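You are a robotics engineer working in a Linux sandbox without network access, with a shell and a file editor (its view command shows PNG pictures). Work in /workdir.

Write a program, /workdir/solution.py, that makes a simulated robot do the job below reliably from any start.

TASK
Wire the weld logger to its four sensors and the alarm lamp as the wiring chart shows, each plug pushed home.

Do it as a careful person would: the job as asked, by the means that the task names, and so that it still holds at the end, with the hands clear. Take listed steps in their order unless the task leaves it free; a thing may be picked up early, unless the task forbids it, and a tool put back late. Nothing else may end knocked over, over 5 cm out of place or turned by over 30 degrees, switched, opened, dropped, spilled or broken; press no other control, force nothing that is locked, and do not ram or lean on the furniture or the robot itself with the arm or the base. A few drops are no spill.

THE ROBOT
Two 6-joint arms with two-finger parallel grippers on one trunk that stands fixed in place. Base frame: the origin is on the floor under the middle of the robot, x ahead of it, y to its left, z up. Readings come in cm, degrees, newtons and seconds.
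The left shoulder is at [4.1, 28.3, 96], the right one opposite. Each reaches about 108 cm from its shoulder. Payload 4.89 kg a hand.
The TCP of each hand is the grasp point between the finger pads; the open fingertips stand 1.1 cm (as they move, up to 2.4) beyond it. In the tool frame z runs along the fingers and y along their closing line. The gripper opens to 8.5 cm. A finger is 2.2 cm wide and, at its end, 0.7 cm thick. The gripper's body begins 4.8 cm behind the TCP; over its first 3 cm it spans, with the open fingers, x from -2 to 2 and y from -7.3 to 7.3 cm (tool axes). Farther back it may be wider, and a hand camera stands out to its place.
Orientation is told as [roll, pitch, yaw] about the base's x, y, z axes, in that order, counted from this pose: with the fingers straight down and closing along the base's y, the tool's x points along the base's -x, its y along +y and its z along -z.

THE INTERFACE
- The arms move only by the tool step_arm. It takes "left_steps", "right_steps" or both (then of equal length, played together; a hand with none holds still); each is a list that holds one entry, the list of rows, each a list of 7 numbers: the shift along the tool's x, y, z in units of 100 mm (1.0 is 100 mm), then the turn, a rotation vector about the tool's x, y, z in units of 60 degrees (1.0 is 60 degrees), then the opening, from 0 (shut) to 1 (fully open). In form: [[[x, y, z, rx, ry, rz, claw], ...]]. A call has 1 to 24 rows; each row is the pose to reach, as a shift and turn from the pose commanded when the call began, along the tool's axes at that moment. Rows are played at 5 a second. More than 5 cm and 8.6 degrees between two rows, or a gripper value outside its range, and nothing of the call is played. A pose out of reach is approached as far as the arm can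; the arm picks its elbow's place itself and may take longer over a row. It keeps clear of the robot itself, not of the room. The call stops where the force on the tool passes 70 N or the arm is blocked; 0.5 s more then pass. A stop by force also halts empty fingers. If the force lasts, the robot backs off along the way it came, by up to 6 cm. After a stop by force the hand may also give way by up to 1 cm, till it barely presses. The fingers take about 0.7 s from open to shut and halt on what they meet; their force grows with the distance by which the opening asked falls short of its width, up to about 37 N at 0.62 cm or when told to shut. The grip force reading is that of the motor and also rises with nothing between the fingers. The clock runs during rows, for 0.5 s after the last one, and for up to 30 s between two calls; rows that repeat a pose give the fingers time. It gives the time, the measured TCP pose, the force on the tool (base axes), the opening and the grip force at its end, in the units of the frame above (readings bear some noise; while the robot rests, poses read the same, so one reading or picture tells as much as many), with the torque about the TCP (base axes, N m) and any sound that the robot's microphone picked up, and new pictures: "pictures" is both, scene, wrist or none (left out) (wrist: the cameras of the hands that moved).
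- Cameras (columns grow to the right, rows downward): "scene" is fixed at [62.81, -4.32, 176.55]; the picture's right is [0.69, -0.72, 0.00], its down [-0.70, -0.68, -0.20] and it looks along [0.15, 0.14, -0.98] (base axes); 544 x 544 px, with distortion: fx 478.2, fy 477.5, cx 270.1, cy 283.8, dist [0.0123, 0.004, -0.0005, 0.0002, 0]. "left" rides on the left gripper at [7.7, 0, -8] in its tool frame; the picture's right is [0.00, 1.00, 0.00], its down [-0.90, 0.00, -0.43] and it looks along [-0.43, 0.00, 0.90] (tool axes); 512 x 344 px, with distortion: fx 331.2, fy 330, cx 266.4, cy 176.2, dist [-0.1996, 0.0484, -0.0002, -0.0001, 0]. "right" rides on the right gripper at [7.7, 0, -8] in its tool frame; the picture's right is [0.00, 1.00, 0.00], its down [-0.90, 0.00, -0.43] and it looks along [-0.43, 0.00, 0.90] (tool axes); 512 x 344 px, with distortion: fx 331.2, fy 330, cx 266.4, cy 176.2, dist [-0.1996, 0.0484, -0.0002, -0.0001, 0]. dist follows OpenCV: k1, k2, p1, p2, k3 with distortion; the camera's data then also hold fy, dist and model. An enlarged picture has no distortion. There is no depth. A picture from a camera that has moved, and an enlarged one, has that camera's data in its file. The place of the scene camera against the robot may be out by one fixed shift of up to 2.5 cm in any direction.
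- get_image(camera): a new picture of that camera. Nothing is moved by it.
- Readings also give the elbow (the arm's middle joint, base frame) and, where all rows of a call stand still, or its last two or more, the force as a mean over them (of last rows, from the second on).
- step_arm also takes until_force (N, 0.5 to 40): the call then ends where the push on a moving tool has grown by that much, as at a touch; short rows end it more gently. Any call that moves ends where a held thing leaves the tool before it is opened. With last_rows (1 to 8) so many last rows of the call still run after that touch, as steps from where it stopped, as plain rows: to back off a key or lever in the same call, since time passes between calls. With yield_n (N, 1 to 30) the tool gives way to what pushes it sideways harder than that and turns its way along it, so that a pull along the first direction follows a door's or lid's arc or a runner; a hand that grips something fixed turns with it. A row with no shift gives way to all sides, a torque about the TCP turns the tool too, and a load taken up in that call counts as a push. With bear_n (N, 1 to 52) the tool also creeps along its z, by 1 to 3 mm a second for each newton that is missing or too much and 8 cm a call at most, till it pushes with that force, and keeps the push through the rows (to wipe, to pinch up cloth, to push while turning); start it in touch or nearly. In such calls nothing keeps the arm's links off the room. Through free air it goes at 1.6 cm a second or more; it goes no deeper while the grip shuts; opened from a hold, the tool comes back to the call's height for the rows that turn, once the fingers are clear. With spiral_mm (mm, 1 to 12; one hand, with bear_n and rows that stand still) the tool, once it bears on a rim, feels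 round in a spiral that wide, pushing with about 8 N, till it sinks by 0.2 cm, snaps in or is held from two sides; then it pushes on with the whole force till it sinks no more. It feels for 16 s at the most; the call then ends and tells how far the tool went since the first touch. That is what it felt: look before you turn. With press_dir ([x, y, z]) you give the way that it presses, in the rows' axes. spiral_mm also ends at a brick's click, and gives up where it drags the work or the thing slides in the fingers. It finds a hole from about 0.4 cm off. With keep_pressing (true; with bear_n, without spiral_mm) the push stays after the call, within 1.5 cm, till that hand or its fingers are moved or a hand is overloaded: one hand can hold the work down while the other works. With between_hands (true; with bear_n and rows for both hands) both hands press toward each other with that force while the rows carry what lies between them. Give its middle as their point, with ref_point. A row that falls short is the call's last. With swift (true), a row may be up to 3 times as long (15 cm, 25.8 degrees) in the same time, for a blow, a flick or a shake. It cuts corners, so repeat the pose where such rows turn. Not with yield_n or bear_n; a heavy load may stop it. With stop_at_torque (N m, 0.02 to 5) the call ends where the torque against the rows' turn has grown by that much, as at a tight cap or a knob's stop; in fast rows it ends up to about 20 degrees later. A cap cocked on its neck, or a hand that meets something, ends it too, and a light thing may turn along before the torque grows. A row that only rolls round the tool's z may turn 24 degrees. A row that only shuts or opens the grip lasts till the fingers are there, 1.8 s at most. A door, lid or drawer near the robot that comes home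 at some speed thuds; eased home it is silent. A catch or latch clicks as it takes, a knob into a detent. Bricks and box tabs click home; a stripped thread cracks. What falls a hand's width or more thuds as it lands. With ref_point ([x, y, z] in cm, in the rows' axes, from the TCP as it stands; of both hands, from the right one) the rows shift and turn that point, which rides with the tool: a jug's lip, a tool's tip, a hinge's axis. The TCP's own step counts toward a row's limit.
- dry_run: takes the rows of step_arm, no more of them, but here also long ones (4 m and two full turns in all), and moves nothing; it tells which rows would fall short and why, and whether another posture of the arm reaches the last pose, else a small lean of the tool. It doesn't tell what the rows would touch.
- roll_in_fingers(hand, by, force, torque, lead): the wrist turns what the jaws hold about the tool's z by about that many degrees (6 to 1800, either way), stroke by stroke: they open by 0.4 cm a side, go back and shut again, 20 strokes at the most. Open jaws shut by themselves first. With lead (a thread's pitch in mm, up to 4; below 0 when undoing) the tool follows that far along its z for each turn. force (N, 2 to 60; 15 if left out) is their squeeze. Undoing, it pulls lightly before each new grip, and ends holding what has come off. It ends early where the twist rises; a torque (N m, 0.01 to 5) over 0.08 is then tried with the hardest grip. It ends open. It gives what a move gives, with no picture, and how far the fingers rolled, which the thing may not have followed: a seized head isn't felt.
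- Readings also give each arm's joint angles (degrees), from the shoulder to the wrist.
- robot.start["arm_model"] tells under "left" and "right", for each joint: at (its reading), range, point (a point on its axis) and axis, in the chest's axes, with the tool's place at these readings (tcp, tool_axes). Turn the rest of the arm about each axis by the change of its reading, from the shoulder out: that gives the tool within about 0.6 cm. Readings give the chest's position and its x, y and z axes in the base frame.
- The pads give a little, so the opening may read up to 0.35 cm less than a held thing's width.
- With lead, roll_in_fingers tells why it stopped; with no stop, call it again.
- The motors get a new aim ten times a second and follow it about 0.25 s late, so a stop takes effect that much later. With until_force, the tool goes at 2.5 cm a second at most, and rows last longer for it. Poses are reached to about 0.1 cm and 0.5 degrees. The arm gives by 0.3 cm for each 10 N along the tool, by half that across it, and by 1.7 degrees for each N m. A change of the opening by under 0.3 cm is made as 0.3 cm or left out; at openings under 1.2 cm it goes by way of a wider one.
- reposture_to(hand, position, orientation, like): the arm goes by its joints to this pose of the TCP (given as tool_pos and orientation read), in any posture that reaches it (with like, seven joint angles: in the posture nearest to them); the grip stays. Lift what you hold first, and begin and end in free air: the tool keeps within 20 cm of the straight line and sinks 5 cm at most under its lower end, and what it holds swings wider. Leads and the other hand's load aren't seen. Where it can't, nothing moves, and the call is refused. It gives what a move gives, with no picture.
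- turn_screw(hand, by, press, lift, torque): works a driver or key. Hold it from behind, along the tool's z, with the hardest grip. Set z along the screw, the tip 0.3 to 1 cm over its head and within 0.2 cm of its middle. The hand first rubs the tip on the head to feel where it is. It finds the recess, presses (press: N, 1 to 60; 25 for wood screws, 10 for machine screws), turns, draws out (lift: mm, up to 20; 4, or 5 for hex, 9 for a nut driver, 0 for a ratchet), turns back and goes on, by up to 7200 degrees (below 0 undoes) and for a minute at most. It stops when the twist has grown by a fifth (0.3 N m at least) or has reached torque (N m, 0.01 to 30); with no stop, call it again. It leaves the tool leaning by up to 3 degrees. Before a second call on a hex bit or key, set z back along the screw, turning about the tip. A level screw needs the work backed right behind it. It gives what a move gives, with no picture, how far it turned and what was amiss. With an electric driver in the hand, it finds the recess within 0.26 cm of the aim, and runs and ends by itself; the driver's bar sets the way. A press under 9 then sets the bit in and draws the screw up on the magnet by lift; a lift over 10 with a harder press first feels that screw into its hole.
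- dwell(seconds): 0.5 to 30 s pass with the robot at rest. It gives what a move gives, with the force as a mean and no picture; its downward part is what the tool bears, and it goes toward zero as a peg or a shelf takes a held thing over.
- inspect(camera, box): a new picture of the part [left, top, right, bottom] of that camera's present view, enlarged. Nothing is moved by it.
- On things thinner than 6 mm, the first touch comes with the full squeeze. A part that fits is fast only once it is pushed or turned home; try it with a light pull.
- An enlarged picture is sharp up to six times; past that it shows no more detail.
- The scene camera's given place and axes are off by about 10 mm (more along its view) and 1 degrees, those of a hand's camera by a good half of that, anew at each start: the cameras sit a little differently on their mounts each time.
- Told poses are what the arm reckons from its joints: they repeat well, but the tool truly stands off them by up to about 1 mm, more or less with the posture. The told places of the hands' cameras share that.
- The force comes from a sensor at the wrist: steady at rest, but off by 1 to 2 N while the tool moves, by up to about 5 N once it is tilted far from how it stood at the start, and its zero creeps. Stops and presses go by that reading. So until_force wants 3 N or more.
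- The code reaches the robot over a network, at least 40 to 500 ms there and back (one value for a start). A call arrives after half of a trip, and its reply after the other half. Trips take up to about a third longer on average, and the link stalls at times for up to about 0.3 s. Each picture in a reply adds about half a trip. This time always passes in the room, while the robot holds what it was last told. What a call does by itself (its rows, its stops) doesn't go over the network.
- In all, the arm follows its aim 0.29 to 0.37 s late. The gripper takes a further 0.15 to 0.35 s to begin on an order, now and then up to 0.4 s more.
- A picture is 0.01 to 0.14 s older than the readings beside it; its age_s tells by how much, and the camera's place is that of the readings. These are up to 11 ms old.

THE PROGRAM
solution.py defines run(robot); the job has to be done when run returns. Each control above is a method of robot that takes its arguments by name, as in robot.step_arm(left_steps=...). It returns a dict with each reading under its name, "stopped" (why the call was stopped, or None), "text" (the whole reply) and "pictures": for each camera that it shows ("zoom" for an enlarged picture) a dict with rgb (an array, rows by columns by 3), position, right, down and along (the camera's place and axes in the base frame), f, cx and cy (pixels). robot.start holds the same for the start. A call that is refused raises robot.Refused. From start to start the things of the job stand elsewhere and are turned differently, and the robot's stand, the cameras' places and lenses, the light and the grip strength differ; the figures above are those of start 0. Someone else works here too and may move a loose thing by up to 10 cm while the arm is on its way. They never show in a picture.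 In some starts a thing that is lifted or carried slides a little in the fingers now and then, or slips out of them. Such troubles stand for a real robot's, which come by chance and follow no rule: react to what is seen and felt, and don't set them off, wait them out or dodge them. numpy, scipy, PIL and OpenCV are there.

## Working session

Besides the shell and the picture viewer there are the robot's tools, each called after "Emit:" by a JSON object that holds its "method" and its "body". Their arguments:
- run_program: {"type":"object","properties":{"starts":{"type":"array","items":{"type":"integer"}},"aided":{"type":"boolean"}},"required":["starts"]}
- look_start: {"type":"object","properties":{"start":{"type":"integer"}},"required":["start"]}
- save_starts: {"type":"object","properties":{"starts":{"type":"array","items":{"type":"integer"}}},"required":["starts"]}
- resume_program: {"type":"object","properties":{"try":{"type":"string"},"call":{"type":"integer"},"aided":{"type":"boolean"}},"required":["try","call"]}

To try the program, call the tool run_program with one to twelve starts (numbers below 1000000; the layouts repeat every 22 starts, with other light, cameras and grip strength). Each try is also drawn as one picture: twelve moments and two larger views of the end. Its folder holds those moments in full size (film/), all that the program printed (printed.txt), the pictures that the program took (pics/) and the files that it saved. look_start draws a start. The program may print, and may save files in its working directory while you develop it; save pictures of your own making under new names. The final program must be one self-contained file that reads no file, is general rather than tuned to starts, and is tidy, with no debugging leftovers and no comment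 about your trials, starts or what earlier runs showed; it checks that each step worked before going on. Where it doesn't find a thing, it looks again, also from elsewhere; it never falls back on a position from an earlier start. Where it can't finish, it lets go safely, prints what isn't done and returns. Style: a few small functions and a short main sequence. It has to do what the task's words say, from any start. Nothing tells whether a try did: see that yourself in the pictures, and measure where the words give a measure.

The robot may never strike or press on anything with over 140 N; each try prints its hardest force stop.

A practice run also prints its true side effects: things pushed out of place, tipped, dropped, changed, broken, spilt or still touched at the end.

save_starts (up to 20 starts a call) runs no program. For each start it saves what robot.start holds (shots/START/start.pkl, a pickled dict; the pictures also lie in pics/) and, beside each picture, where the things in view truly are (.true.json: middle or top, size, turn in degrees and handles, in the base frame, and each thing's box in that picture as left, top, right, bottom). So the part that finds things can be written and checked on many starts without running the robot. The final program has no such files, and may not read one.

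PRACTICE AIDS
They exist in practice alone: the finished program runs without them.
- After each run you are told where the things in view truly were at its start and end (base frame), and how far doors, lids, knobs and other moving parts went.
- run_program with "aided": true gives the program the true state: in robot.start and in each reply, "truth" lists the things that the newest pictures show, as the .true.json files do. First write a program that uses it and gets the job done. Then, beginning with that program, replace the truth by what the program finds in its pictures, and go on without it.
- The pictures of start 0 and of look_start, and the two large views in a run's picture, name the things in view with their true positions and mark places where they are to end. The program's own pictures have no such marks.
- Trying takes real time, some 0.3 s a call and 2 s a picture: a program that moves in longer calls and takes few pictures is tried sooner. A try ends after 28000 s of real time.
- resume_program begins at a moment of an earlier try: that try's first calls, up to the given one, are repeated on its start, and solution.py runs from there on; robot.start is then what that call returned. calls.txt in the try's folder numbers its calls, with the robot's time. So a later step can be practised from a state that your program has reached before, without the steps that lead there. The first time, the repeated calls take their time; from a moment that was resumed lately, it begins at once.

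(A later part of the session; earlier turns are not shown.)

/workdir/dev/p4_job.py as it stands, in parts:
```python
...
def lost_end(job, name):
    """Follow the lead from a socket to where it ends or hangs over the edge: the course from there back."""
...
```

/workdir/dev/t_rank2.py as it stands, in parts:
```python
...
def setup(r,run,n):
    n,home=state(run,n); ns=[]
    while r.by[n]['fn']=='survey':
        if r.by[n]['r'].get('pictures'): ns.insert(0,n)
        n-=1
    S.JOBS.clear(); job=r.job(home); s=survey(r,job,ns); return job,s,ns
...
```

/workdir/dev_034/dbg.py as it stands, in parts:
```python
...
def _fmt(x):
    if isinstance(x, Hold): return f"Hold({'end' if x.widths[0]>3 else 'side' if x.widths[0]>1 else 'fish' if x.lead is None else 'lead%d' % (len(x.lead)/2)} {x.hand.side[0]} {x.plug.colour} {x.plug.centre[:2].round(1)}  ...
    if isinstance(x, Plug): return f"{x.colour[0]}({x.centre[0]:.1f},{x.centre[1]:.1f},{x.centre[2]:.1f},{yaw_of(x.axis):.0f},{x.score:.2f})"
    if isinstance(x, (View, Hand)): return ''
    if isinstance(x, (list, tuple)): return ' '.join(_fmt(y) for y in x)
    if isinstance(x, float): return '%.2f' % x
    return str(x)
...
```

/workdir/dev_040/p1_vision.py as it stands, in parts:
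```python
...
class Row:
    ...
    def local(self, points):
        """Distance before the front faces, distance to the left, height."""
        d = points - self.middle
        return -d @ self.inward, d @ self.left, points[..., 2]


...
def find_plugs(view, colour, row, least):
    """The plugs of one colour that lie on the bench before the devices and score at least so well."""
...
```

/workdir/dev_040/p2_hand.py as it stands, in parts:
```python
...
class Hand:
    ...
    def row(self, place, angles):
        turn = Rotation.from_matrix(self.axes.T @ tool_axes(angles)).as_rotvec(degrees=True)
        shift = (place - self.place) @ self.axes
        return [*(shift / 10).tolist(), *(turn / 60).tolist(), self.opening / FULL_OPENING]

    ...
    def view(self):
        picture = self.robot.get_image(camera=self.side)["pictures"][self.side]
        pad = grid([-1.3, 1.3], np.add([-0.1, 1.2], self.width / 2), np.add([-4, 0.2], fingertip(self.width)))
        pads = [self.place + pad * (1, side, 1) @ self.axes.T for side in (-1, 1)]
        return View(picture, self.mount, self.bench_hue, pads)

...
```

View /workdir/v/a.png

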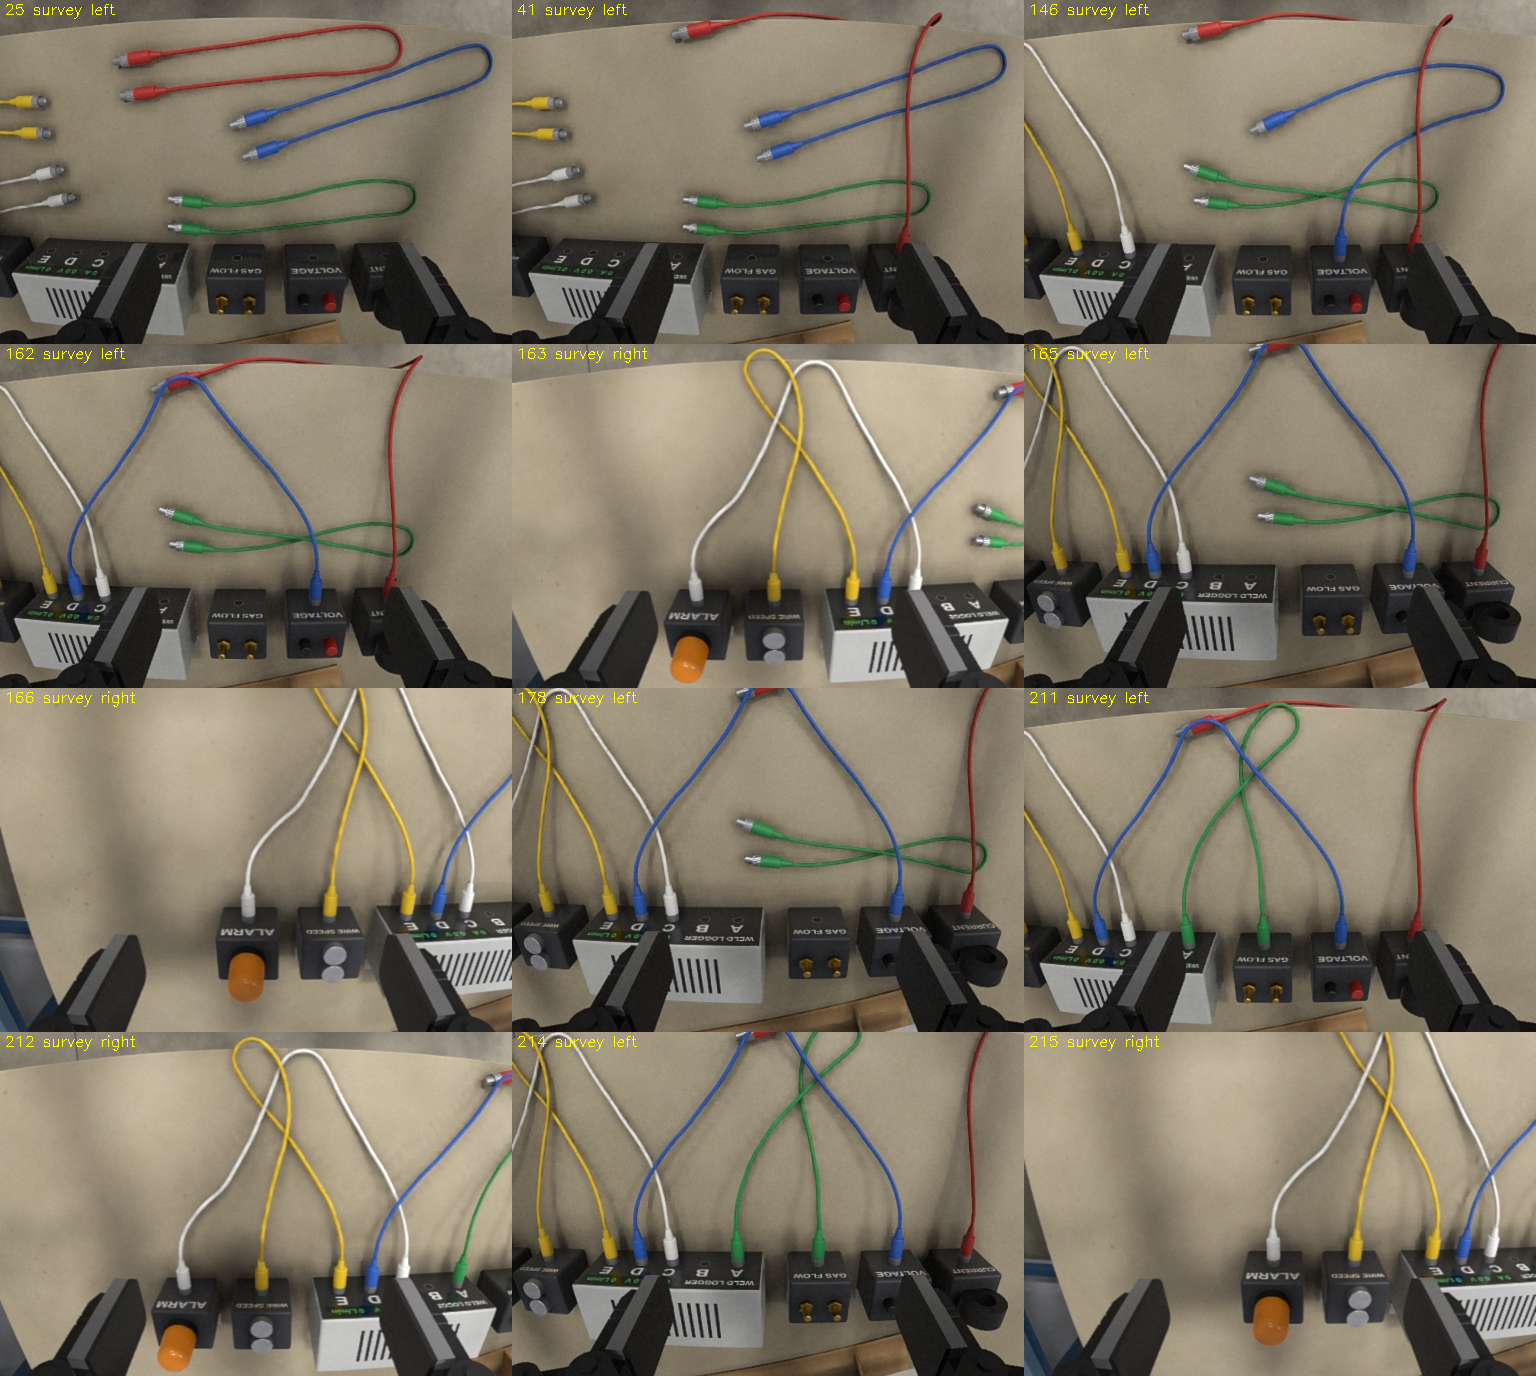

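```bash
cd /workdir/dev && python3 t_rank2.py 043_start276:147 043_start276:132 043_start276:42 && python3 - <<'E'
from t_rank2 import *
run='043_start276'; r=Rec(run)
for n in (162,163,165,211,212,214):
    v=r.view(n); print(n,[S._fmt(p) for p in S.find_plugs(v,'red',r.row,0.05)])
job,s,ns=setup(r,run,215)
c=S.lost_end(job,'CURRENT'); print(len(c),np.c_[job.row.local(c)][::6].round(1).tolist())
E
grep -n "fish" ../runs/0[23]*/log.txt | grep -v "fish: " | cut -c1-150 | head -20
```

```text
043_start276 [146, 147] ['CURRENT', 'VOLTAGE', 'ALARM', 'C', 'WIRE SPEED', 'E']
   -0.6 side blue b17 l19 ->D c0.0 hung0.0 sweep0.0 risk0.6 free0
   1.0 side green b7 l12 ->GAS FLOW c0.3 hung5.3 sweep0.0 risk4.5 free1
   1.7 side red b27 l12 ->B c0.0 hung4.7 sweep0.0 risk3.0 free0
   3.5 side green b11 l11 ->GAS FLOW c0.1 hung5.3 sweep0.0 risk1.9 free1
043_start276 [131, 132] ['CURRENT', 'VOLTAGE', 'ALARM', 'C', 'WIRE SPEED']
   -0.9 side yellow b10 l-3 ->E c0.2 hung0.9 sweep0.0 risk2.0 free0
   0.3 side blue b17 l19 ->D c0.0 hung0.9 sweep0.0 risk0.6 free0
   1.1 side green b7 l12 ->GAS FLOW c0.3 hung5.3 sweep0.0 risk4.5 free1
   2.5 side red b27 l12 ->B c0.0 hung5.5 sweep0.0 risk3.0 free0
043_start276 [41, 42] ['CURRENT']
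   -6.0 side blue b13 l21 ->VOLTAGE c0.3 hung0.4 sweep0.0 risk6.7 free1
   -5.5 side blue b17 l20 ->VOLTAGE c0.0 hung0.4 sweep0.0 risk6.0 free1
   -5.3 end green b3 l11 ->None c3.2 hung0.0 sweep0.0 risk8.5 free1
   -0.4 side yellow b20 l-8 ->WIRE SPEED c0.0 hung0.6 sweep0.0 risk1.0 free1
162 ['r(86.2,33.1,74.8,-5,0.26)']
163 []
165 ['r(86.0,34.0,74.8,5,0.43)']
211 ['r(86.1,33.1,74.8,-4,0.31)']
212 []
214 ['r(86.0,33.9,74.8,2,0.42)']
52 [[27.7, 36.9, 74.3], [25.0, 35.6, 74.3], [22.1, 35.2, 74.3], [19.1, 35.2, 74.3], [16.1, 35.7, 74.3], [13.2, 36.3, 74.3], [10.2, 36.8, 74.3], [7.3, 37.4, 74.3], [4.3, 37.8, 74.3]]
../runs/021_start34/log.txt:69:[148 t439] choose: Hold(fish l red [58.4 32.1] sc0.00 ang[-0. 50.  0.] w8.5 s2.2 z55.50 -> None c4.0)
../runs/021_start43/log.txt:69:[167 t373] choose: Hold(fish l red [58.7 28.6] sc0.00 ang[ 0. 50.  0.] w8.5 s2.3 z55.50 -> None c4.0)
../runs/021_start43/log.txt:80:[201 t449] choose: Hold(fish l red [58.5 20.8] sc0.00 ang[ 0. 50.  0.] w8.5 s2.3 z58.50 -> None c4.0)
../runs/024_start43/log.txt:2:Hold(fish l red [58.6 28.6] sc0.00 ang[ 0. 36.  0.] w8.5 s2.2 z55.50 -> None c4.0) [56.46 28.16 55.5 ]
../runs/031_start139/log.txt:137:[285 t744] choose: Hold(fish l green [58.2 19.2] sc0.00 ang[ 0. 36.  0.] w8.5 s2.0 z58.00 -> None c4.0)
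../runs/031_start142/log.txt:69:[173 t425] choose: Hold(fish r yellow [ 58.4 -17.4] sc0.00 ang[-0. 36.  0.] w8.5 s2.1 z57.00 -> None c4.0)
../runs/032_start152/log.txt:70:[177 t459] choose: Hold(fish l red [58.4 19.9] sc0.00 ang[ 0. 36.  0.] w8.5 s2.2 z59.00 -> None c4.0)
```

```bash
cd /workdir; ls; ls dev; cat dev/build.sh; wc -l dev/p*.py; cat dev/res.sh; cat dev/ed.py
```

```text
dev
dev_021
dev_034
dev_040
dev_old
pics
runs
shots
solution.py
start0
v
base.py
build.sh
cal0.py
cal1.py
cam.py
col0.py
col1.py
dbg.py
ed.py
ex1.py
ex2.py
ex3.py
ex4.py
ex5.py
ex6.py
ex7.py
ex8.py
ex9.py
kin.py
mont.py
p1_vision.py
p2_hand.py
p3_plan.py
p4_job.py
rec.py
res.sh
resume.py
show.py
sum.py
t_cal2.py
t_cal3.py
t_cal4.py
t_cal5.py
t_cal6.py
t_choose.py
t_comp.py
t_det.py
t_drag.py
t_edge.py
t_end.py
t_end2.py
t_expo.py
t_first.py
t_force.py
t_grip.py
t_hand.py
t_hand2.py
t_hand3.py
t_hold.py
t_lat.py
t_lat2.py
t_plan.py
t_rank.py
t_rank2.py
t_seat.py
t_sweep.py
t_trace.py
t_x.py
t_zoom.py
wrap.txt
cd /workdir
if [ "$1" = final ]; then cat dev/p1_vision.py dev/p2_hand.py dev/p3_plan.py dev/p4_job.py > solution.py
else (cat dev/p1_vision.py dev/p2_hand.py dev/p3_plan.py dev/p4_job.py; echo "WRAP='$(cat dev/wrap.txt)'.split()"; cat dev/dbg.py) > solution.py; fi
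python3 -c "import solution"
  404 dev/p1_vision.py
  118 dev/p2_hand.py
  143 dev/p3_plan.py
  553 dev/p4_job.py
 1218 total
# usage: res.sh RUN "home names comma separated" "python statements"
cd /workdir; sh dev/build.sh; cat dev/resume.py >> solution.py
cat >> solution.py <<F
def _run(robot):
    job = restore(robot, '$1', '$2'.split(','))
    $3
F
python3 -c "import solution"
def sub(p,*pairs):
    p='/workdir/dev/'+p; s=open(p).read()
    for a,b in pairs:
        assert s.count(a)==1,(p,a,s.count(a))
        s=s.replace(a,b)
    open(p,'w').write(s)
```

```bash
cd /workdir/dev; cat p1_vision.py
```

```text
"""Wire the weld logger to its sensors and the alarm lamp. Lengths in cm, angles in degrees.

The hands' cameras find the row of sockets. Then, plug by plug: look over the bench, choose a hold,
take the plug and push it home, or lay it where it can be taken better. Last, check every socket.
"""
from collections import namedtuple
from itertools import product

import cv2
import numpy as np
from scipy import ndimage
from scipy.optimize import least_squares
from scipy.spatial.transform import Rotation

# The wiring chart: lead, device, input of the logger.
CHART = [("green", "GAS FLOW", "A"), ("red", "CURRENT", "B"), ("blue", "VOLTAGE", "D"),
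         ("white", "ALARM", "C"), ("yellow", "WIRE SPEED", "E")]

# The row of devices: each socket's distance to the left of the logger's middle.
SOCKETS = {"CURRENT": 36.5, "VOLTAGE": 27.0, "GAS FLOW": 17.5, "A": 8.0, "B": 4.0, "C": 0.0,
           "D": -4.0, "E": -8.0, "WIRE SPEED": -17.5, "ALARM": -27.0}
BENCH_DEPTH = 28.0
BENCH_Z, SOCKET_Z, RING_RADIUS = 74.0, 77.53, 0.57

# A plug, along its axis from its middle: boot, coloured barrel, metal nut, metal nose.
TAIL, SHOULDER, NUT, NOSE, TIP = -2.8, -1.6, 0.93, 1.9, 2.8
RADIUS, NOSE_RADIUS = 0.75, 0.45
LEAD_LENGTH, LEAD_Z = 57.0, 74.3

# Hues as (log red/green, log blue/green), counted from the hue of the bench top.
HUES = {"red": (0.8, 0.11), "blue": (-0.4, 0.66), "green": (-0.72, -0.29),
        "yellow": (0.09, -0.82), "grey": (-0.07, 0.16)}

UP = np.array([0.0, 0.0, 1.0])
Plug = namedtuple("Plug", "colour centre axis score")


def unit(v):
    return v / np.linalg.norm(v, axis=-1, keepdims=True)


def heading(yaw, rise=0.0):
    yaw, rise = np.broadcast_arrays(np.radians(yaw), np.radians(rise))
    return np.stack([np.cos(yaw) * np.cos(rise), np.sin(yaw) * np.cos(rise), np.sin(rise)], -1)


def yaw_of(v):
    return np.degrees(np.arctan2(v[1], v[0]))


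def ramp(x, low, high):
    return np.clip((x - low) / (high - low), 0, 1)


def grid(*ranges):
    return np.stack(np.meshgrid(*ranges, indexing="ij"), -1).reshape(-1, len(ranges))


# ---------------------------------------------------------------- pictures

class View:
    """A picture with its camera, whose told place and axes `mount` corrects.

    `pads` are the corners of the finger pads, which must not be taken for anything else."""

    def __init__(self, picture, mount=np.zeros(6), bench_hue=None, pads=()):
        self.picture, self.bench_hue, self.pads, self.layers = picture, bench_hue, pads, {}
        told = np.array([picture["right"], picture["down"], picture["along"]], float)
        self.origin = picture["position"] + mount[:3] @ told
        self.axes = Rotation.from_rotvec(mount[3:], degrees=True).as_matrix() @ told
        self.focal = np.array([picture["f"], picture.get("fy", picture["f"])])
        self.middle = np.array([picture["cx"], picture["cy"]])
        self.dist = picture.get("dist", np.zeros(5))

    def project(self, points):
        q = (points - self.origin) @ self.axes.T
        x, y = np.clip(np.moveaxis(q[..., :2] / np.maximum(q[..., 2:], 0.1), -1, 0), -1.5, 1.5)
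        k1, k2, p1, p2, k3 = self.dist
        r = x * x + y * y
        gain = 1 + r * (k1 + r * (k2 + r * k3))
        bent = np.stack([x * gain + 2 * p1 * x * y + p2 * (r + 2 * x * x),
                         y * gain + 2 * p2 * x * y + p1 * (r + 2 * y * y)], -1)
        return bent * self.focal + self.middle

    def pixels_per_cm(self):
        return self.focal[0] / (self.origin[2] - BENCH_Z)

    def sees(self, points, margin=8):
        pixel, size = self.project(points), np.array(self.picture["rgb"].shape[1::-1])
        return ((pixel > margin) & (pixel < size - margin)).all(-1)

    def sample(self, name, points, outside=0.0):
        """The values of a layer where the points appear."""
        pixel = self.project(points)
        return ndimage.map_coordinates(self.layer(name), [pixel[..., 1], pixel[..., 0]],
                                       order=1, cval=outside)

    def layer(self, name):
        if name not in self.layers:
            self.layers[name] = self.make_layer(name).astype(np.float32)
        return self.layers[name]

    def make_layer(self, name):
        rgb = self.picture["rgb"].astype(np.float32)
        if name == "light":
            return np.log(rgb.mean(2) + 15)
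        if name in ("redness", "blueness"):
            log = np.log(cv2.GaussianBlur(rgb, (0, 0), 0.8) + 8)
            return log[..., 0 if name == "redness" else 2] - log[..., 1]
        if name.startswith("soft "):
            return cv2.GaussianBlur(self.layer(name[5:]), (0, 0), 0.12 * self.pixels_per_cm())
        if name == "open":
            mask = np.ones(rgb.shape[:2], np.uint8)
            for corners in self.pads:
                cv2.fillConvexPoly(mask, cv2.convexHull(self.project(corners).astype(np.int32)), 0)
            return mask
        hue = np.dstack([self.layer("redness"), self.layer("blueness")]) - self.bench_hue
        if name == "bench":
            return ramp(np.linalg.norm(hue, axis=2), 0.11, 0.05)
        if name == "shine":
            weight = self.layer("bench") ** 2 + 1e-4
            blur = lambda image: ndimage.uniform_filter(ndimage.uniform_filter(image, 41), 41)
            return self.layer("light") - blur(weight * self.layer("light")) / blur(weight)
        if name == "clutter":
            return np.max([self.layer(n) for n in ("red", "blue", "green", "yellow", "metal")], 0)
        if name == "bulk":
            size = int(0.9 * self.pixels_per_cm()) | 1
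            disc = cv2.getStructuringElement(cv2.MORPH_ELLIPSE, (size, size))
            return cv2.morphologyEx(self.layer("clutter"), cv2.MORPH_OPEN, disc)
        if name == "metal":
            return self.layer("grey") * ramp(self.layer("shine"), -0.8, -0.55)
        if name == "white":
            return self.layer("grey") * ramp(self.layer("shine"), -0.1, 0.12)
        share = hue @ HUES[name] / np.dot(HUES[name], HUES[name])
        astray = np.abs(hue @ unit(np.array([HUES[name][1], -HUES[name][0]])))
        if name == "grey":
            return (ramp(share, 0.2, 0.75) * ramp(share, 2.6, 1.9) * ramp(astray, 0.16, 0.08)
                    * self.layer("open"))
        return ramp(share, 0.3, 0.75) * ramp(astray / np.maximum(share, 0.3), 0.45, 0.3)


# ---------------------------------------------------------------- the row of sockets

class Row:
    """The row of devices: `middle` is the logger's middle socket, `inward` points into it."""

    def __init__(self, x, y, yaw):
        self.pose, self.middle = np.array([x, y, yaw]), np.array([x, y, SOCKET_Z])
        self.yaw, self.inward, self.left = yaw, heading(yaw), heading(yaw + 90)

    def socket(self, name):
        return self.middle + SOCKETS[name] * self.left

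    def point(self, before, left, z):
        return self.middle - before * self.inward + left * self.left + (z - SOCKET_Z) * UP

    def local(self, points):
        """Distance before the front faces, distance to the left, height."""
        d = points - self.middle
        return -d @ self.inward, d @ self.left, points[..., 2]


def ring_score(view, centres, left, spokes=16):
    """How well a socket's thin bright ring shows round each centre."""
    ridges = []
    for angle in np.arange(spokes) * 2 * np.pi / spokes:
        spoke = RING_RADIUS * (np.cos(angle) * left + np.sin(angle) * UP)
        inner, ring, outer = (view.sample("light", centres + k * spoke, 9) for k in (0.55, 1, 1.45))
        ridges.append(np.minimum(ring - np.maximum(inner, outer), 0.5))
    return np.sort(ridges, 0)[:spokes * 3 // 4].mean(0)


def guess_row(pictures):
    """The score and the rough place of the row that puts the most sockets on rings.

    Each picture may be out by a shift and a scale of its own."""
    xs, ys = np.arange(72, 102, 0.12), np.arange(-70, 70, 0.12)
    points, yaws = grid(xs, ys, [SOCKET_Z]), np.arange(-10, 10.1, 1.25)
    fronts, middles = np.arange(74, 100, 0.3), np.arange(-30, 25, 0.3)
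    spots = grid(fronts, middles) + np.multiply.outer(list(SOCKETS.values()), heading(yaws + 90))[..., None, :2]
    total = 0
    for view in (View(picture) for _, picture in pictures):
        score, seen = np.zeros(len(points)), view.sees(points)
        score[seen] = ring_score(view, points[seen], heading(90), 12)
        score = np.clip(score, 0, 0.12).reshape(len(xs), len(ys))
        evidence = ndimage.gaussian_filter(ndimage.maximum_filter(score, 9), 2)
        fits, eye = 0, view.origin[:2]
        for scale in np.arange(0.88, 1.13, 0.04):
            cells = np.moveaxis(eye + (spots - eye) * scale - (xs[0], ys[0]), -1, 0) / 0.12
            fits = np.maximum(fits, ndimage.map_coordinates(evidence, cells, order=0).sum(0))
        fits = fits.reshape(len(yaws), len(fronts), len(middles))
        total = total + ndimage.gaussian_filter(ndimage.maximum_filter(fits, (3, 9, 7)), (1.2, 3, 2))
    yaw, front, middle = np.unravel_index(total.argmax(), total.shape)
    return total.max(), Row(fronts[front], middles[middle], yaws[yaw])


def find_ring(view, guess, left, reach):
    """The centre of the ring near a guess, in the plane of the face, or None."""
    if not view.sees(guess, 12):
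        return None
    for span, step, blur in ((reach, 0.06, 1), (0.09, 0.015, 1.5)):
        steps = np.arange(-span, span + 1e-6, step)
        centres = guess + grid(steps, steps) @ np.array([left, UP])
        score = ring_score(view, centres, left, 24).reshape(len(steps), -1)
        score = ndimage.gaussian_filter(score, blur)
        guess = centres[score.argmax()]
    return guess if score.max() > 0.045 else None


def find_rings(view, row, reach):
    """The sockets' rings in a view, by name; all are out of place by much the same, up to `reach`."""
    steps, depths = np.arange(-reach, reach + 1e-6, 0.06), np.linspace(-reach, reach, 5) * 0.7
    shifts, total = grid(depths, steps, steps) @ view.axes[::-1], np.zeros((5, len(steps), len(steps)))
    for socket in filter(view.sees, map(row.socket, SOCKETS)):
        score = ring_score(view, socket + shifts, row.left).clip(0, 0.15).reshape(total.shape)
        total += ndimage.gaussian_filter(ndimage.maximum_filter(score, (1, 9, 9)), (0, 3, 3))
    shift = shifts[total.argmax()]
    rings = {name: find_ring(view, row.socket(name) + shift, row.left, 0.7) for name in SOCKETS}
    return {name: ring for name, ring in rings.items() if ring is not None}


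def adjust(pictures, row, mounts, reach):
    """Fit the row's place and the hand cameras' mounts to the rings in (side, picture) pairs.

    Also tells how many rings agree with the fit, for the camera that has the fewest."""
    sightings = []
    for side, picture in pictures:
        view = View(picture, mounts[side])
        if rings := find_rings(view, row, reach):
            points = np.array(list(rings.values()))
            scale = np.linalg.norm(points - view.origin, axis=1)[:, None] / view.focal
            sightings.append((side, picture, list(rings), view.project(points), scale))

    def unpack(x):
        return Row(*x[:3]), dict(zip(mounts, x[3:].reshape(-1, 6)))

    def misses(x):
        row, mounts = unpack(x)
        return np.vstack([np.zeros((0, 2))] + [
            (View(picture, mounts[side]).project(np.array([row.socket(n) for n in names])) - pixels)
            * scale for side, picture, names, pixels, scale in sightings])

    fit = least_squares(lambda x: np.r_[misses(x).ravel() / 0.04, x[3:] / 1.0],
                        np.concatenate([row.pose, *mounts.values()]), loss="soft_l1")
    sides = [side for side, _, names, *_ in sightings for _ in names]
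    agreeing = [side for side, miss in zip(sides, misses(fit.x)) if np.linalg.norm(miss) < 0.1]
    return *unpack(fit.x), min(map(agreeing.count, mounts))


# ---------------------------------------------------------------- plugs

def plug_probes():
    """Points (along, across, toward the camera) that a plug's parts cover or leave free."""
    def flanks(stations, across):
        return [(s, side * t, 0) for s in stations for t in across for side in (-1, 1)]

    def arcs(stations):
        return [(s, RADIUS * np.sin(a), RADIUS * np.cos(a)) for s in stations for a in (-0.7, 0, 0.7)]

    barrel, nut, near = (-1.3, -0.6, 0.1, 0.7), (1.3, 1.65), np.array([0.07, 0.22])
    return [np.array(points) for points in (
        flanks(barrel, RADIUS - near) + arcs([-1.2, -0.4, *(NUT - near)]) + flanks([-2, -2.6], [0.15]),
        flanks(nut, RADIUS - near) + arcs(NUT + near) + flanks(TIP - near, [0.1, 0.35]),
        flanks(barrel, RADIUS + near) + flanks([-2.3, -2.8], [0.68]),
        flanks(nut, RADIUS + near) + flanks([2.6], NOSE_RADIUS + near) + flanks(TIP + near, [0.1, 0.3]))]


PROBES = plug_probes()


def facing(view, centres, axes):
    """For each plug the directions along it, across it, and toward the camera."""
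    across = unit(np.cross(view.origin - centres, axes))
    return np.stack([axes, across, np.cross(axes, across)], 1)


def plug_score(view, colour, centres, axes):
    """How well a plug of this colour shows at each pose, up to 1."""
    sight, frames = view.origin - centres, facing(view, centres, axes)
    body, head, by_body, by_head = (centres[:, None] + probes @ frames for probes in PROBES)
    rim = -np.sign((sight * axes).sum(1))[:, None, None] * NOSE_RADIUS * 0.85 * frames[:, None, 2]
    head[:, -8:] += rim
    by_head[:, -8:] += rim
    body, by_body = view.sample(colour, body).mean(1), view.sample(colour, by_body).mean(1)
    head, by_head = view.sample("metal", head).mean(1), view.sample("metal", by_head).mean(1)
    return (body - 0.7 * by_body).clip(0) * (0.3 + 0.7 * (head - 0.7 * by_head))


def fit_plug(view, colour, centre, yaw):
    """Refine the place and heading of a plug that lies on the bench."""
    pose, steps = np.r_[centre, yaw], np.linspace(-1, 1, 5)
    for k in range(5):
        poses = pose + grid(0.6 * steps, 0.6 * steps, [0], 12 * steps) / 2 ** k
        score = plug_score(view, colour, poses[:, :3], heading(poses[:, 3]))
        pose = poses[score.argmax()]
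    return Plug(colour, pose[:3], heading(pose[3]), score.max())


def distinct(plugs):
    """The best of the plugs that stand for the same one."""
    kept = []
    for plug in sorted(plugs, key=lambda p: -p.score):
        if all(axis_gap(plug, other) > 1.0 for other in kept):
            kept.append(plug)
    return kept


def axis_gap(a, b):
    along = np.linspace(-1.3, 1.7, 7)[:, None]
    ends = (a.centre + along * a.axis)[:, None] - (b.centre + along * b.axis)
    return np.linalg.norm(ends[..., :2], axis=2).min()


def find_plugs(view, colour, row, least):
    """The plugs of one colour that lie on the bench before the devices and score at least so well."""
    befores, lefts = np.arange(0.4, BENCH_DEPTH + 1, 0.2), np.arange(-60, 70, 0.2)
    spots = grid(befores, lefts)
    points = row.point(spots[:, :1], spots[:, 1:], BENCH_Z + RADIUS)
    cover = view.sample(colour, points).reshape(len(befores), -1) > 0.5
    depth = ndimage.distance_transform_edt(cover).ravel() * 0.2
    found, turns = [], grid([-0.8, 0, 0.8], np.arange(0, 360, 15))
    for _ in range(14):
        if depth.max() < 0.55:
            break
        seed = points[depth.argmax()]
        depth[np.linalg.norm(points - seed, axis=1) < 1.1] = 0
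        axes = heading(turns[:, 1])
        centres = seed + turns[:, :1] * axes
        score = plug_score(view, colour, centres, axes)
        ahead = axes @ axes[score.argmax()] > 0
        for k in (score.argmax(), np.where(ahead, -1, score).argmax()):
            if score[k] > 0.12:
                found.append(fit_plug(view, colour, centres[k], turns[k, 1]))
    return distinct(p for p in found if p.score > least)


def plug_outline():
    """Lines (along, across, toward the camera) that show as edges from behind and above a plug."""
    def rim(station, radius, low, high):
        angle = np.radians(np.linspace(low, high, 7))
        return np.c_[np.full(7, station), radius * np.sin(angle), radius * np.cos(angle)]

    half = np.array([rim(-2.86, 0.31, 80, 130), np.linspace((-2.7, 0.32, 0), (-2.1, 0.42, 0), 7),
                     rim(-1.5, 0.73, 85, 125), np.linspace((-1.2, 0.71, 0), (0.8, 0.69, 0), 7),
                     rim(0.9, 0.71, 5, 65), rim(1.75, 0.74, 5, 75), rim(2.66, 0.5, 5, 75)])
    return np.concatenate([half, half * (1, -1, 1)])


OUTLINE = plug_outline()


def outline_score(view, centres, axes, blur):
    """How strong the picture's edges are along the outline of a plug at each pose."""
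    width = blur * view.focal[0] / np.linalg.norm(centres[0] - view.origin)
    pixels = view.project(centres[:, None, None] + OUTLINE @ facing(view, centres, axes)[:, None])
    normals = unit(np.gradient(pixels, axis=2))[..., ::-1] * (1, -1) * width
    image = cv2.GaussianBlur(np.log(view.picture["rgb"] + np.float32(15)), (0, 0), 0.7 * width)
    inner, outer = (cv2.remap(image, np.float32(pixels + k * normals).reshape(len(centres), -1, 2), None,
                              cv2.INTER_LINEAR, borderMode=cv2.BORDER_REPLICATE) for k in (-1, 1))
    return np.sqrt(np.linalg.norm(inner - outer, axis=2)).mean(1)


def fit_outline(view, guess, directions, spans, counts):
    """Move a plug along three directions, and raise its tip, till its outline lies on edges."""
    poses = grid(*(np.linspace(-span, span, count) for span, count in zip(spans, counts)))
    steps = np.unique(grid(*[(-2, 0, 2)] * 4) * spans / counts, axis=0)
    for stage, blur in enumerate((0.06, 0.04, 0.04, 0.025, 0.025, 0.025), 1):
        centres, axes = guess.centre + poses[:, :3] @ directions, heading(yaw_of(guess.axis), poses[:, 3])
        score = outline_score(view, centres, axes, blur)
        best = np.argsort(-score)[:50]
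        poses = (poses[best, None] + steps * 0.65 ** stage).reshape(-1, 4)
    return Plug(guess.colour, centres[best[0]], axes[best[0]], score[best[0]])


# ---------------------------------------------------------------- leads

def follow_lead(views, row, colour, start, direction, length, passed=np.zeros((0, 3))):
    """The course of a lead over the bench, as points half a cm apart, from about a start.

    Raised stretches show elsewhere in each view, so the nearest view counts as far as it goes."""
    views = sorted(views, key=lambda view: abs((view.origin - start) @ row.left))
    offsets, turns = np.linspace(-0.8, 0.8, 9), np.array([-20, -10, -4, 0, 4, 10, 20])
    paths = (np.r_[start[:2], LEAD_Z] + offsets[:, None] * np.cross(UP, direction))[:, None]
    yaws, scores, best = np.full(9, yaw_of(direction)), -offsets ** 2, (0, paths[4])
    for _ in range(int(2 * length)):
        parent, turn = grid(np.arange(len(paths)), turns).T
        yaws = yaws[parent] + turn
        points = paths[parent, -1] + 0.5 * heading(yaws)
        before = row.local(points)[0]
        gaps = [np.linalg.norm(old - points[:, None], axis=2) for old in (paths[parent, :-3], passed)]
        worth = np.where(np.hstack(gaps).min(1, initial=9) > 0.8, 1, 0.3) * (abs(before - BENCH_DEPTH / 2) < 13.7)
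        cover = np.select([view.sees(points, 3) for view in views],
                          [view.sample("soft " + colour, points) for view in views])
        scores = scores[parent] + cover * worth - 0.3 - (turn / 45) ** 2
        order = np.argsort(-scores)
        first = np.unique(np.c_[points[:, :2] // 0.2, yaws // 10][order], axis=0, return_index=True)[1]
        keep = order[np.sort(first)[:120]]
        paths = np.concatenate([paths[parent[keep]], points[keep, None]], 1)
        yaws, scores = yaws[keep], scores[keep]
        if scores[0] > best[0]:
            best = scores[0], paths[0]
        if scores[0] < best[0] - 5:
            break
    return best[1]
```

```bash
cd /workdir/dev; cat p2_hand.py p3_plan.py
```

```text
# ---------------------------------------------------------------- hands

FINGERS_DOWN = np.diag([-1.0, 1.0, -1.0])
FULL_OPENING = 8.5
TCP_TO_WRIST, WRIST_OFFSET, ARM_LENGTH = 24.2, 10.0, 79.5


def tool_axes(angles):
    """Columns x, y, z of the tool for (yaw, forward tilt of the fingers, sideways lean)."""
    yaw, tilt, lean = angles
    return Rotation.from_euler("yxz", [-tilt, lean, yaw], degrees=True).as_matrix() @ FINGERS_DOWN


def fingertip(opening):
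    """How far the fingertips stand beyond the TCP: they swing on links."""
    return np.sqrt(5.75 ** 2 - (opening / 2 - 0.55) ** 2) - 3.36


class Hand:
    """One arm with its gripper and camera."""

    def __init__(self, robot, side):
        self.robot, self.side, self.sign = robot, side, 1 if side == "left" else -1
        self.mount, self.bench_hue, self.opening = np.zeros(6), None, FULL_OPENING
        self.angles, self.heard, self.other = np.zeros(3), "", None
        self.read(robot.start)
        self.first_pose = self.place, self.axes

    def read(self, reply):
        self.heard += "".join(line for line in reply["text"].splitlines() if "heard" in line)
        self.place = np.array(reply[self.side + "_tool_pos"], float)
        self.width = reply[self.side + "_width"]
        turn = Rotation.from_euler("xyz", reply[self.side + "_orientation"], degrees=True)
        self.axes = turn.as_matrix() @ FINGERS_DOWN
        pitch, lean, yaw = turn.as_euler("yxz", degrees=True)
        yaw += 360 * round((self.angles[0] - yaw) / 360)
        self.angles = np.array([yaw, -pitch, lean])

    def path(self, stops, step):
        """Poses, a row apart, on straight lines through (place, angles) stops."""
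        poses, last = [], np.r_[self.place, self.angles]
        for place, angles in stops:
            goal = np.r_[place, angles]
            count = max(np.linalg.norm((goal - last)[:3]) / step, np.abs(goal - last)[3:].sum() / 7.5)
            poses += [np.split(pose, 2) for pose in np.linspace(last, goal, int(count) + 2)[1:]]
            last = goal
        return poses

    def row(self, place, angles):
        turn = Rotation.from_matrix(self.axes.T @ tool_axes(angles)).as_rotvec(degrees=True)
        shift = (place - self.place) @ self.axes
        return [*(shift / 10).tolist(), *(turn / 60).tolist(), self.opening / FULL_OPENING]

    def move(self, *stops, step=4.0, settle=1, other_to=None, **options):
        """Go through the stops, while the other hand may go to one too; False if it falls short."""
        paths = {self: self.path(stops, step)}
        if other_to:
            paths[self.other] = self.other.path([other_to], 4.0)
        length = max(map(len, paths.values())) + settle
        for first in range(0, length, 24):
            steps = {}
            for hand, poses in paths.items():
                poses = (poses + poses[-1:] * length)[first:min(first + 24, length)]
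                steps[hand.side + "_steps"] = [[hand.row(*pose) for pose in poses]]
                hand.angles = poses[-1][1]
            try:
                reply = self.robot.step_arm(**steps, **options)
            except self.robot.Refused:  # the arm fell behind its path
                reply = {**self.robot.dwell(seconds=0.5), "stopped": True}
            self.read(reply)
            self.other.read(reply)
            if reply["stopped"] or "out of reach" in reply["text"]:
                return False
        return True

    def shift(self, *shifts, **options):
        return self.move(*((self.place + by, self.angles) for by in shifts), **options)

    def grip(self, opening):
        self.opening = float(opening)
        self.shift(0, settle=5)

    def pinch(self, opening):
        """Close in short steps, so that a finger that rides up a slope does so gently."""
        self.opening = opening
        openings = np.linspace(self.width, opening, 8)[1:].tolist() + [opening] * 4
        rows = [[0] * 6 + [value / FULL_OPENING] for value in openings]
        self.read(self.robot.step_arm(**{self.side + "_steps": [rows]}))

    def reach_to_spare(self, place, angles):
        """By how much the arm could reach farther than this pose with its elbow still bent."""
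        shoulder = np.add(self.robot.start["chest position"],
                          self.robot.start["arm_model"][self.side]["point"][0])
        fingers = tool_axes(angles)[:, 2]
        wrist = place - fingers * TCP_TO_WRIST - shoulder
        wrist -= unit(np.cross(fingers, np.cross(UP, wrist))) * WRIST_OFFSET
        return ARM_LENGTH - np.linalg.norm(wrist)

    def wrist_yaw(self, yaw):
        """The yaw nearest to the given one that the wrist allows."""
        return self.sign * np.clip((self.sign * yaw + 192) % 360 - 192, -165, 140)

    def view(self):
        picture = self.robot.get_image(camera=self.side)["pictures"][self.side]
        pad = grid([-1.3, 1.3], np.add([-0.1, 1.2], self.width / 2), np.add([-4, 0.2], fingertip(self.width)))
        pads = [self.place + pad * (1, side, 1) @ self.axes.T for side in (-1, 1)]
        return View(picture, self.mount, self.bench_hue, pads)

    def enlarged(self, point):
        """An enlarged view round a point."""
        picture, (place, axes) = self.robot.start["pictures"][self.side], self.first_pose
        pixel = View(picture, self.mount).project(place + axes @ ((point - self.place) @ self.axes))
        size, half = np.array(picture["rgb"].shape[1::-1]), np.array([120, 90])
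        pixel = np.clip(pixel, half, size - half).astype(int)
        reply = self.robot.inspect(camera=self.side, box=np.r_[pixel - half, pixel + half].tolist())
        return View(reply["pictures"]["zoom"], self.mount, self.bench_hue)


# ---------------------------------------------------------------- ways to hold a plug

# `widths` are the limits of what the gripper reads if the hold is good; `target` is the socket, if the
# plug can go to one; `lead` is the course from the plug to the fingers, if they hold its lead.
Hold = namedtuple("Hold", "cost hand plug place angles opening widths target lead", defaults=[None, None])
ON_BARREL, ON_ENDS, ON_LEAD = (1.35, 1.65), (3.95, 4.85), (0.15, 0.5)
TILT = 12.0


def gripper_points(opening):
    """Points on the outside of the fingers, their links, the body and the camera (tool frame)."""
    gap, tip = opening / 2, fingertip(opening)
    outline = np.array([(1.1, gap + 0.7, tip), (1.2, gap + 1.4, tip - 0.8), (1.3, gap + 1.6, tip - 3.6),
                        (1.5, gap + 3.25, tip - 5), (2.0, 4.9 + gap / 2, -5.0),
                        (2.0, 6.25 + gap / 4, -7.3), (3.8, 3.8, -9.0)])
    pad = grid([1.1], [gap + 0.1], tip - np.arange(0, 4.0))
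    outline = np.vstack([outline, (outline[1:] + outline[:-1]) / 2, pad])
    sides = grid([-1, 0, 1], [-1, 1], [1])
    camera = grid([5.5, 7.7, 9.9], [-2, 0, 2], [-6])
    return np.vstack([(outline[:, None] * sides).reshape(-1, 3), camera])


def device_clearance(row, points):
    before, left, z = row.local(points)
    top = BENCH_Z + np.where(np.abs(left) < 12, 9.0, 8.0)
    beside = np.maximum(left - 40.5, -31.5 - left)
    housings = np.max([before, z - top, beside], 0)
    fittings = np.max([before + 1.2, z - BENCH_Z - 14, beside, 13 - np.abs(left)], 0)
    return min(housings.min(), fittings.min())


def plug_spine(plug):
    return plug.centre + np.linspace(-1.6, 1.9, 6)[:, None] * plug.axis


def crowding(row, place, angles, opening, others):
    """A cost for how near the gripper comes to the devices and to the spines of other plugs."""
    points = place + gripper_points(opening) @ tool_axes(angles).T
    if device_clearance(row, points) < 0.2:
        return np.inf
    points = np.vstack([points + k * UP for k in (0, 0.7, 1.4)])
    gap = np.linalg.norm(points[:, None] - others, axis=2).min(initial=9) - RADIUS
    return 12 * max(0.17 - gap, 0)


def patch(plug, along, across):
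    """Points on the bench beside a plug, between the given limits."""
    spots = grid(np.linspace(*along, 9), np.linspace(*across, 5))
    return plug.centre - 0.15 * UP + spots @ np.array([plug.axis, np.cross(UP, plug.axis)])


def litter(view, row, points):
    """A cost for the leads, and more so the plugs, that cover these points of the bench."""
    before = row.local(points)[0]
    cover = view.sample("clutter", points) + 3 * view.sample("bulk", points)
    return (cover * (before > 0.4) * (before < BENCH_DEPTH - 0.3)).mean()


def overlaid(view, plug, low, high):
    """How much of a stretch of a plug another lead covers; on its metal a white one doesn't show."""
    stations = np.arange(low, high, 0.15)
    points = plug.centre + 0.7 * UP + stations[:, None] * plug.axis
    cover = [view.sample(colour, points) * (colour != "white" or stations < NUT - 0.3)
             for colour, _, _ in CHART if colour != plug.colour]
    return np.max(cover, 0).sum() * 0.15


def seat_pose(row, socket, held, tilt):
    """The tool's pose that puts a plug home whose middle is at `held` in the tool frame."""
    angles = np.array([row.yaw, tilt, 0.0])
    return row.socket(socket) - NOSE * row.inward - tool_axes(angles) @ held, angles


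def best_socket(hand, row, sockets, tilt):
    """The cost and name of the best socket within reach; with none, the plug is only moved."""
    spare = {name: hand.reach_to_spare(*seat_pose(row, name, [-0.3, 0, 1.9], tilt)) for name in sockets}
    return min(((cost + max(3 - spare[name], 0) / 4, name) for name, cost in sockets.items()
                if spare[name] > 0), default=(4.5, None))


def side_holds(hand, view, row, plug, others, sockets):
    """Ways to take a plug across its barrel, upright or leaning away from something."""
    yaw, across = hand.wrist_yaw(yaw_of(plug.axis)), np.cross(UP, plug.axis)
    skew = np.degrees(np.arccos(min(heading(yaw) @ plug.axis, 1)))
    blurred_rim = RADIUS + 3.4 / view.pixels_per_cm()
    for tilt, lean in ((TILT, 0), (4, -7), (4, 7), (4, -13), (4, 13)) if skew < 16 else ():
        angles = np.array([yaw, tilt, lean])
        axes, plugging = tool_axes(angles), best_socket(hand, row, sockets, tilt)
        margins = [(1.1, 1.1)] if lean else list(product((1.1, 1.55), repeat=2))
        for along, (left, right) in product((-1.4, -0.8, -0.3, 0.3, 1.4), margins):
            place = plug.centre + along * plug.axis + (left - right) / 2 * across
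            lowest = place[2] + (gripper_points(left + right) @ axes[2]).min()
            place += (BENCH_Z + 0.03 - lowest) / axes[2, 2] * axes[:, 2]
            if hand.reach_to_spare(place + 4 * UP, angles) < 0:
                continue
            cost, target = plugging if along < 0.5 else (4.0, None)
            cost += crowding(row, place, angles, left + right, others) + skew / 10 + abs(lean) / 9
            cost += 0.5 * (along + 0.3) ** 2 * (along < 0.5) + 0.3 * (3.1 - left - right)
            stretch = (along - 1.2, along + 1.2)
            cost += 8 * overlaid(view, plug, *stretch)
            for side, inner in ((1, left), (-1, right)):
                cost += 6 * litter(view, row, patch(plug, stretch, (side * blurred_rim, side * (inner + 0.1))))
                cost += (2 + abs(lean) / 3) * litter(
                    view, row, patch(plug, stretch, (side * inner, side * (inner + 0.8))))
            yield Hold(cost, hand, plug, place, angles, left + right, ON_BARREL, target)


def end_holds(hand, view, row, plug, others):
    """Ways to pinch a plug between its tip and its shoulder, one finger riding over the boot.

    This needs no room beside the plug, but serves only to lay it elsewhere."""
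    length, opening = TIP - SHOULDER, 6.4
    for side, tilt, offset in product((1, -1), (8, 18, 28), (0, -0.45, 0.45)):
        angles = np.array([hand.wrist_yaw(yaw_of(plug.axis) - 90 * side), tilt, -7 * side])
        axes, shoulder = tool_axes(angles), (offset, -side * (length + 0.1) / 2, fingertip(length) + 0.17)
        place = plug.centre + SHOULDER * plug.axis - axes @ shoulder
        if (abs(heading(angles[0]) @ plug.axis) > 0.02 or hand.reach_to_spare(place + 4 * UP, angles) < 0
                or place[2] + (gripper_points(length) @ axes[2]).min() < BENCH_Z - 0.2):
            continue
        cost = 3 + abs(offset) + tilt / 40 + abs(angles[0]) / 300 + crowding(row, place, angles, opening, others)
        cost += 6 * overlaid(view, plug, -3.6, -1.4) + 2 * overlaid(view, plug, -1.4, TIP)
        cost += litter(view, row, patch(plug, (TIP + 0.3, TIP + 2), (-1.1, 1.1)))
        yield Hold(cost, hand, plug, place, angles, opening, ON_ENDS)


def lead_holds(hand, views, row, plug, course, others, first=2):
    """Ways to take a plug by its lead, whose course begins at its tail, to draw it elsewhere."""
    opening = 2.0
    for k, side in product(range(first, min(len(course) - 2, 80), 2), (1, -1)):
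        piece = plug._replace(centre=course[k], axis=unit(course[k - 2] - course[k + 2]))
        angles = np.array([hand.wrist_yaw(yaw_of(side * piece.axis)), 0, 0])
        place = np.r_[course[k, :2], BENCH_Z - 0.05 + fingertip(opening)]
        if abs(heading(angles[0]) @ piece.axis) < 0.98 or hand.reach_to_spare(place + 4 * UP, angles) < 0:
            continue
        view = min(views, key=lambda view: np.linalg.norm(view.origin - place))
        cost = 2.7 + k / 12 + abs(angles[0]) / 300 + crowding(row, place, angles, opening, others)
        between = patch(piece, (-1.3, 1.3), (-1, 1))
        cost += 25 * sum(view.sample(colour, between).mean() for colour, _, _ in CHART if colour != plug.colour)
        cost += 4 * (1 - view.sample(plug.colour, course[k - 2:k + 3]).mean())
        cost += 9 * sum(litter(view, row, patch(piece, (-1.8, 1.8), (0.45 * s, 1.9 * s))) for s in (1, -1))
        yield Hold(cost, hand, plug, place, angles, opening, ON_LEAD, None, course[:k + 1])
```

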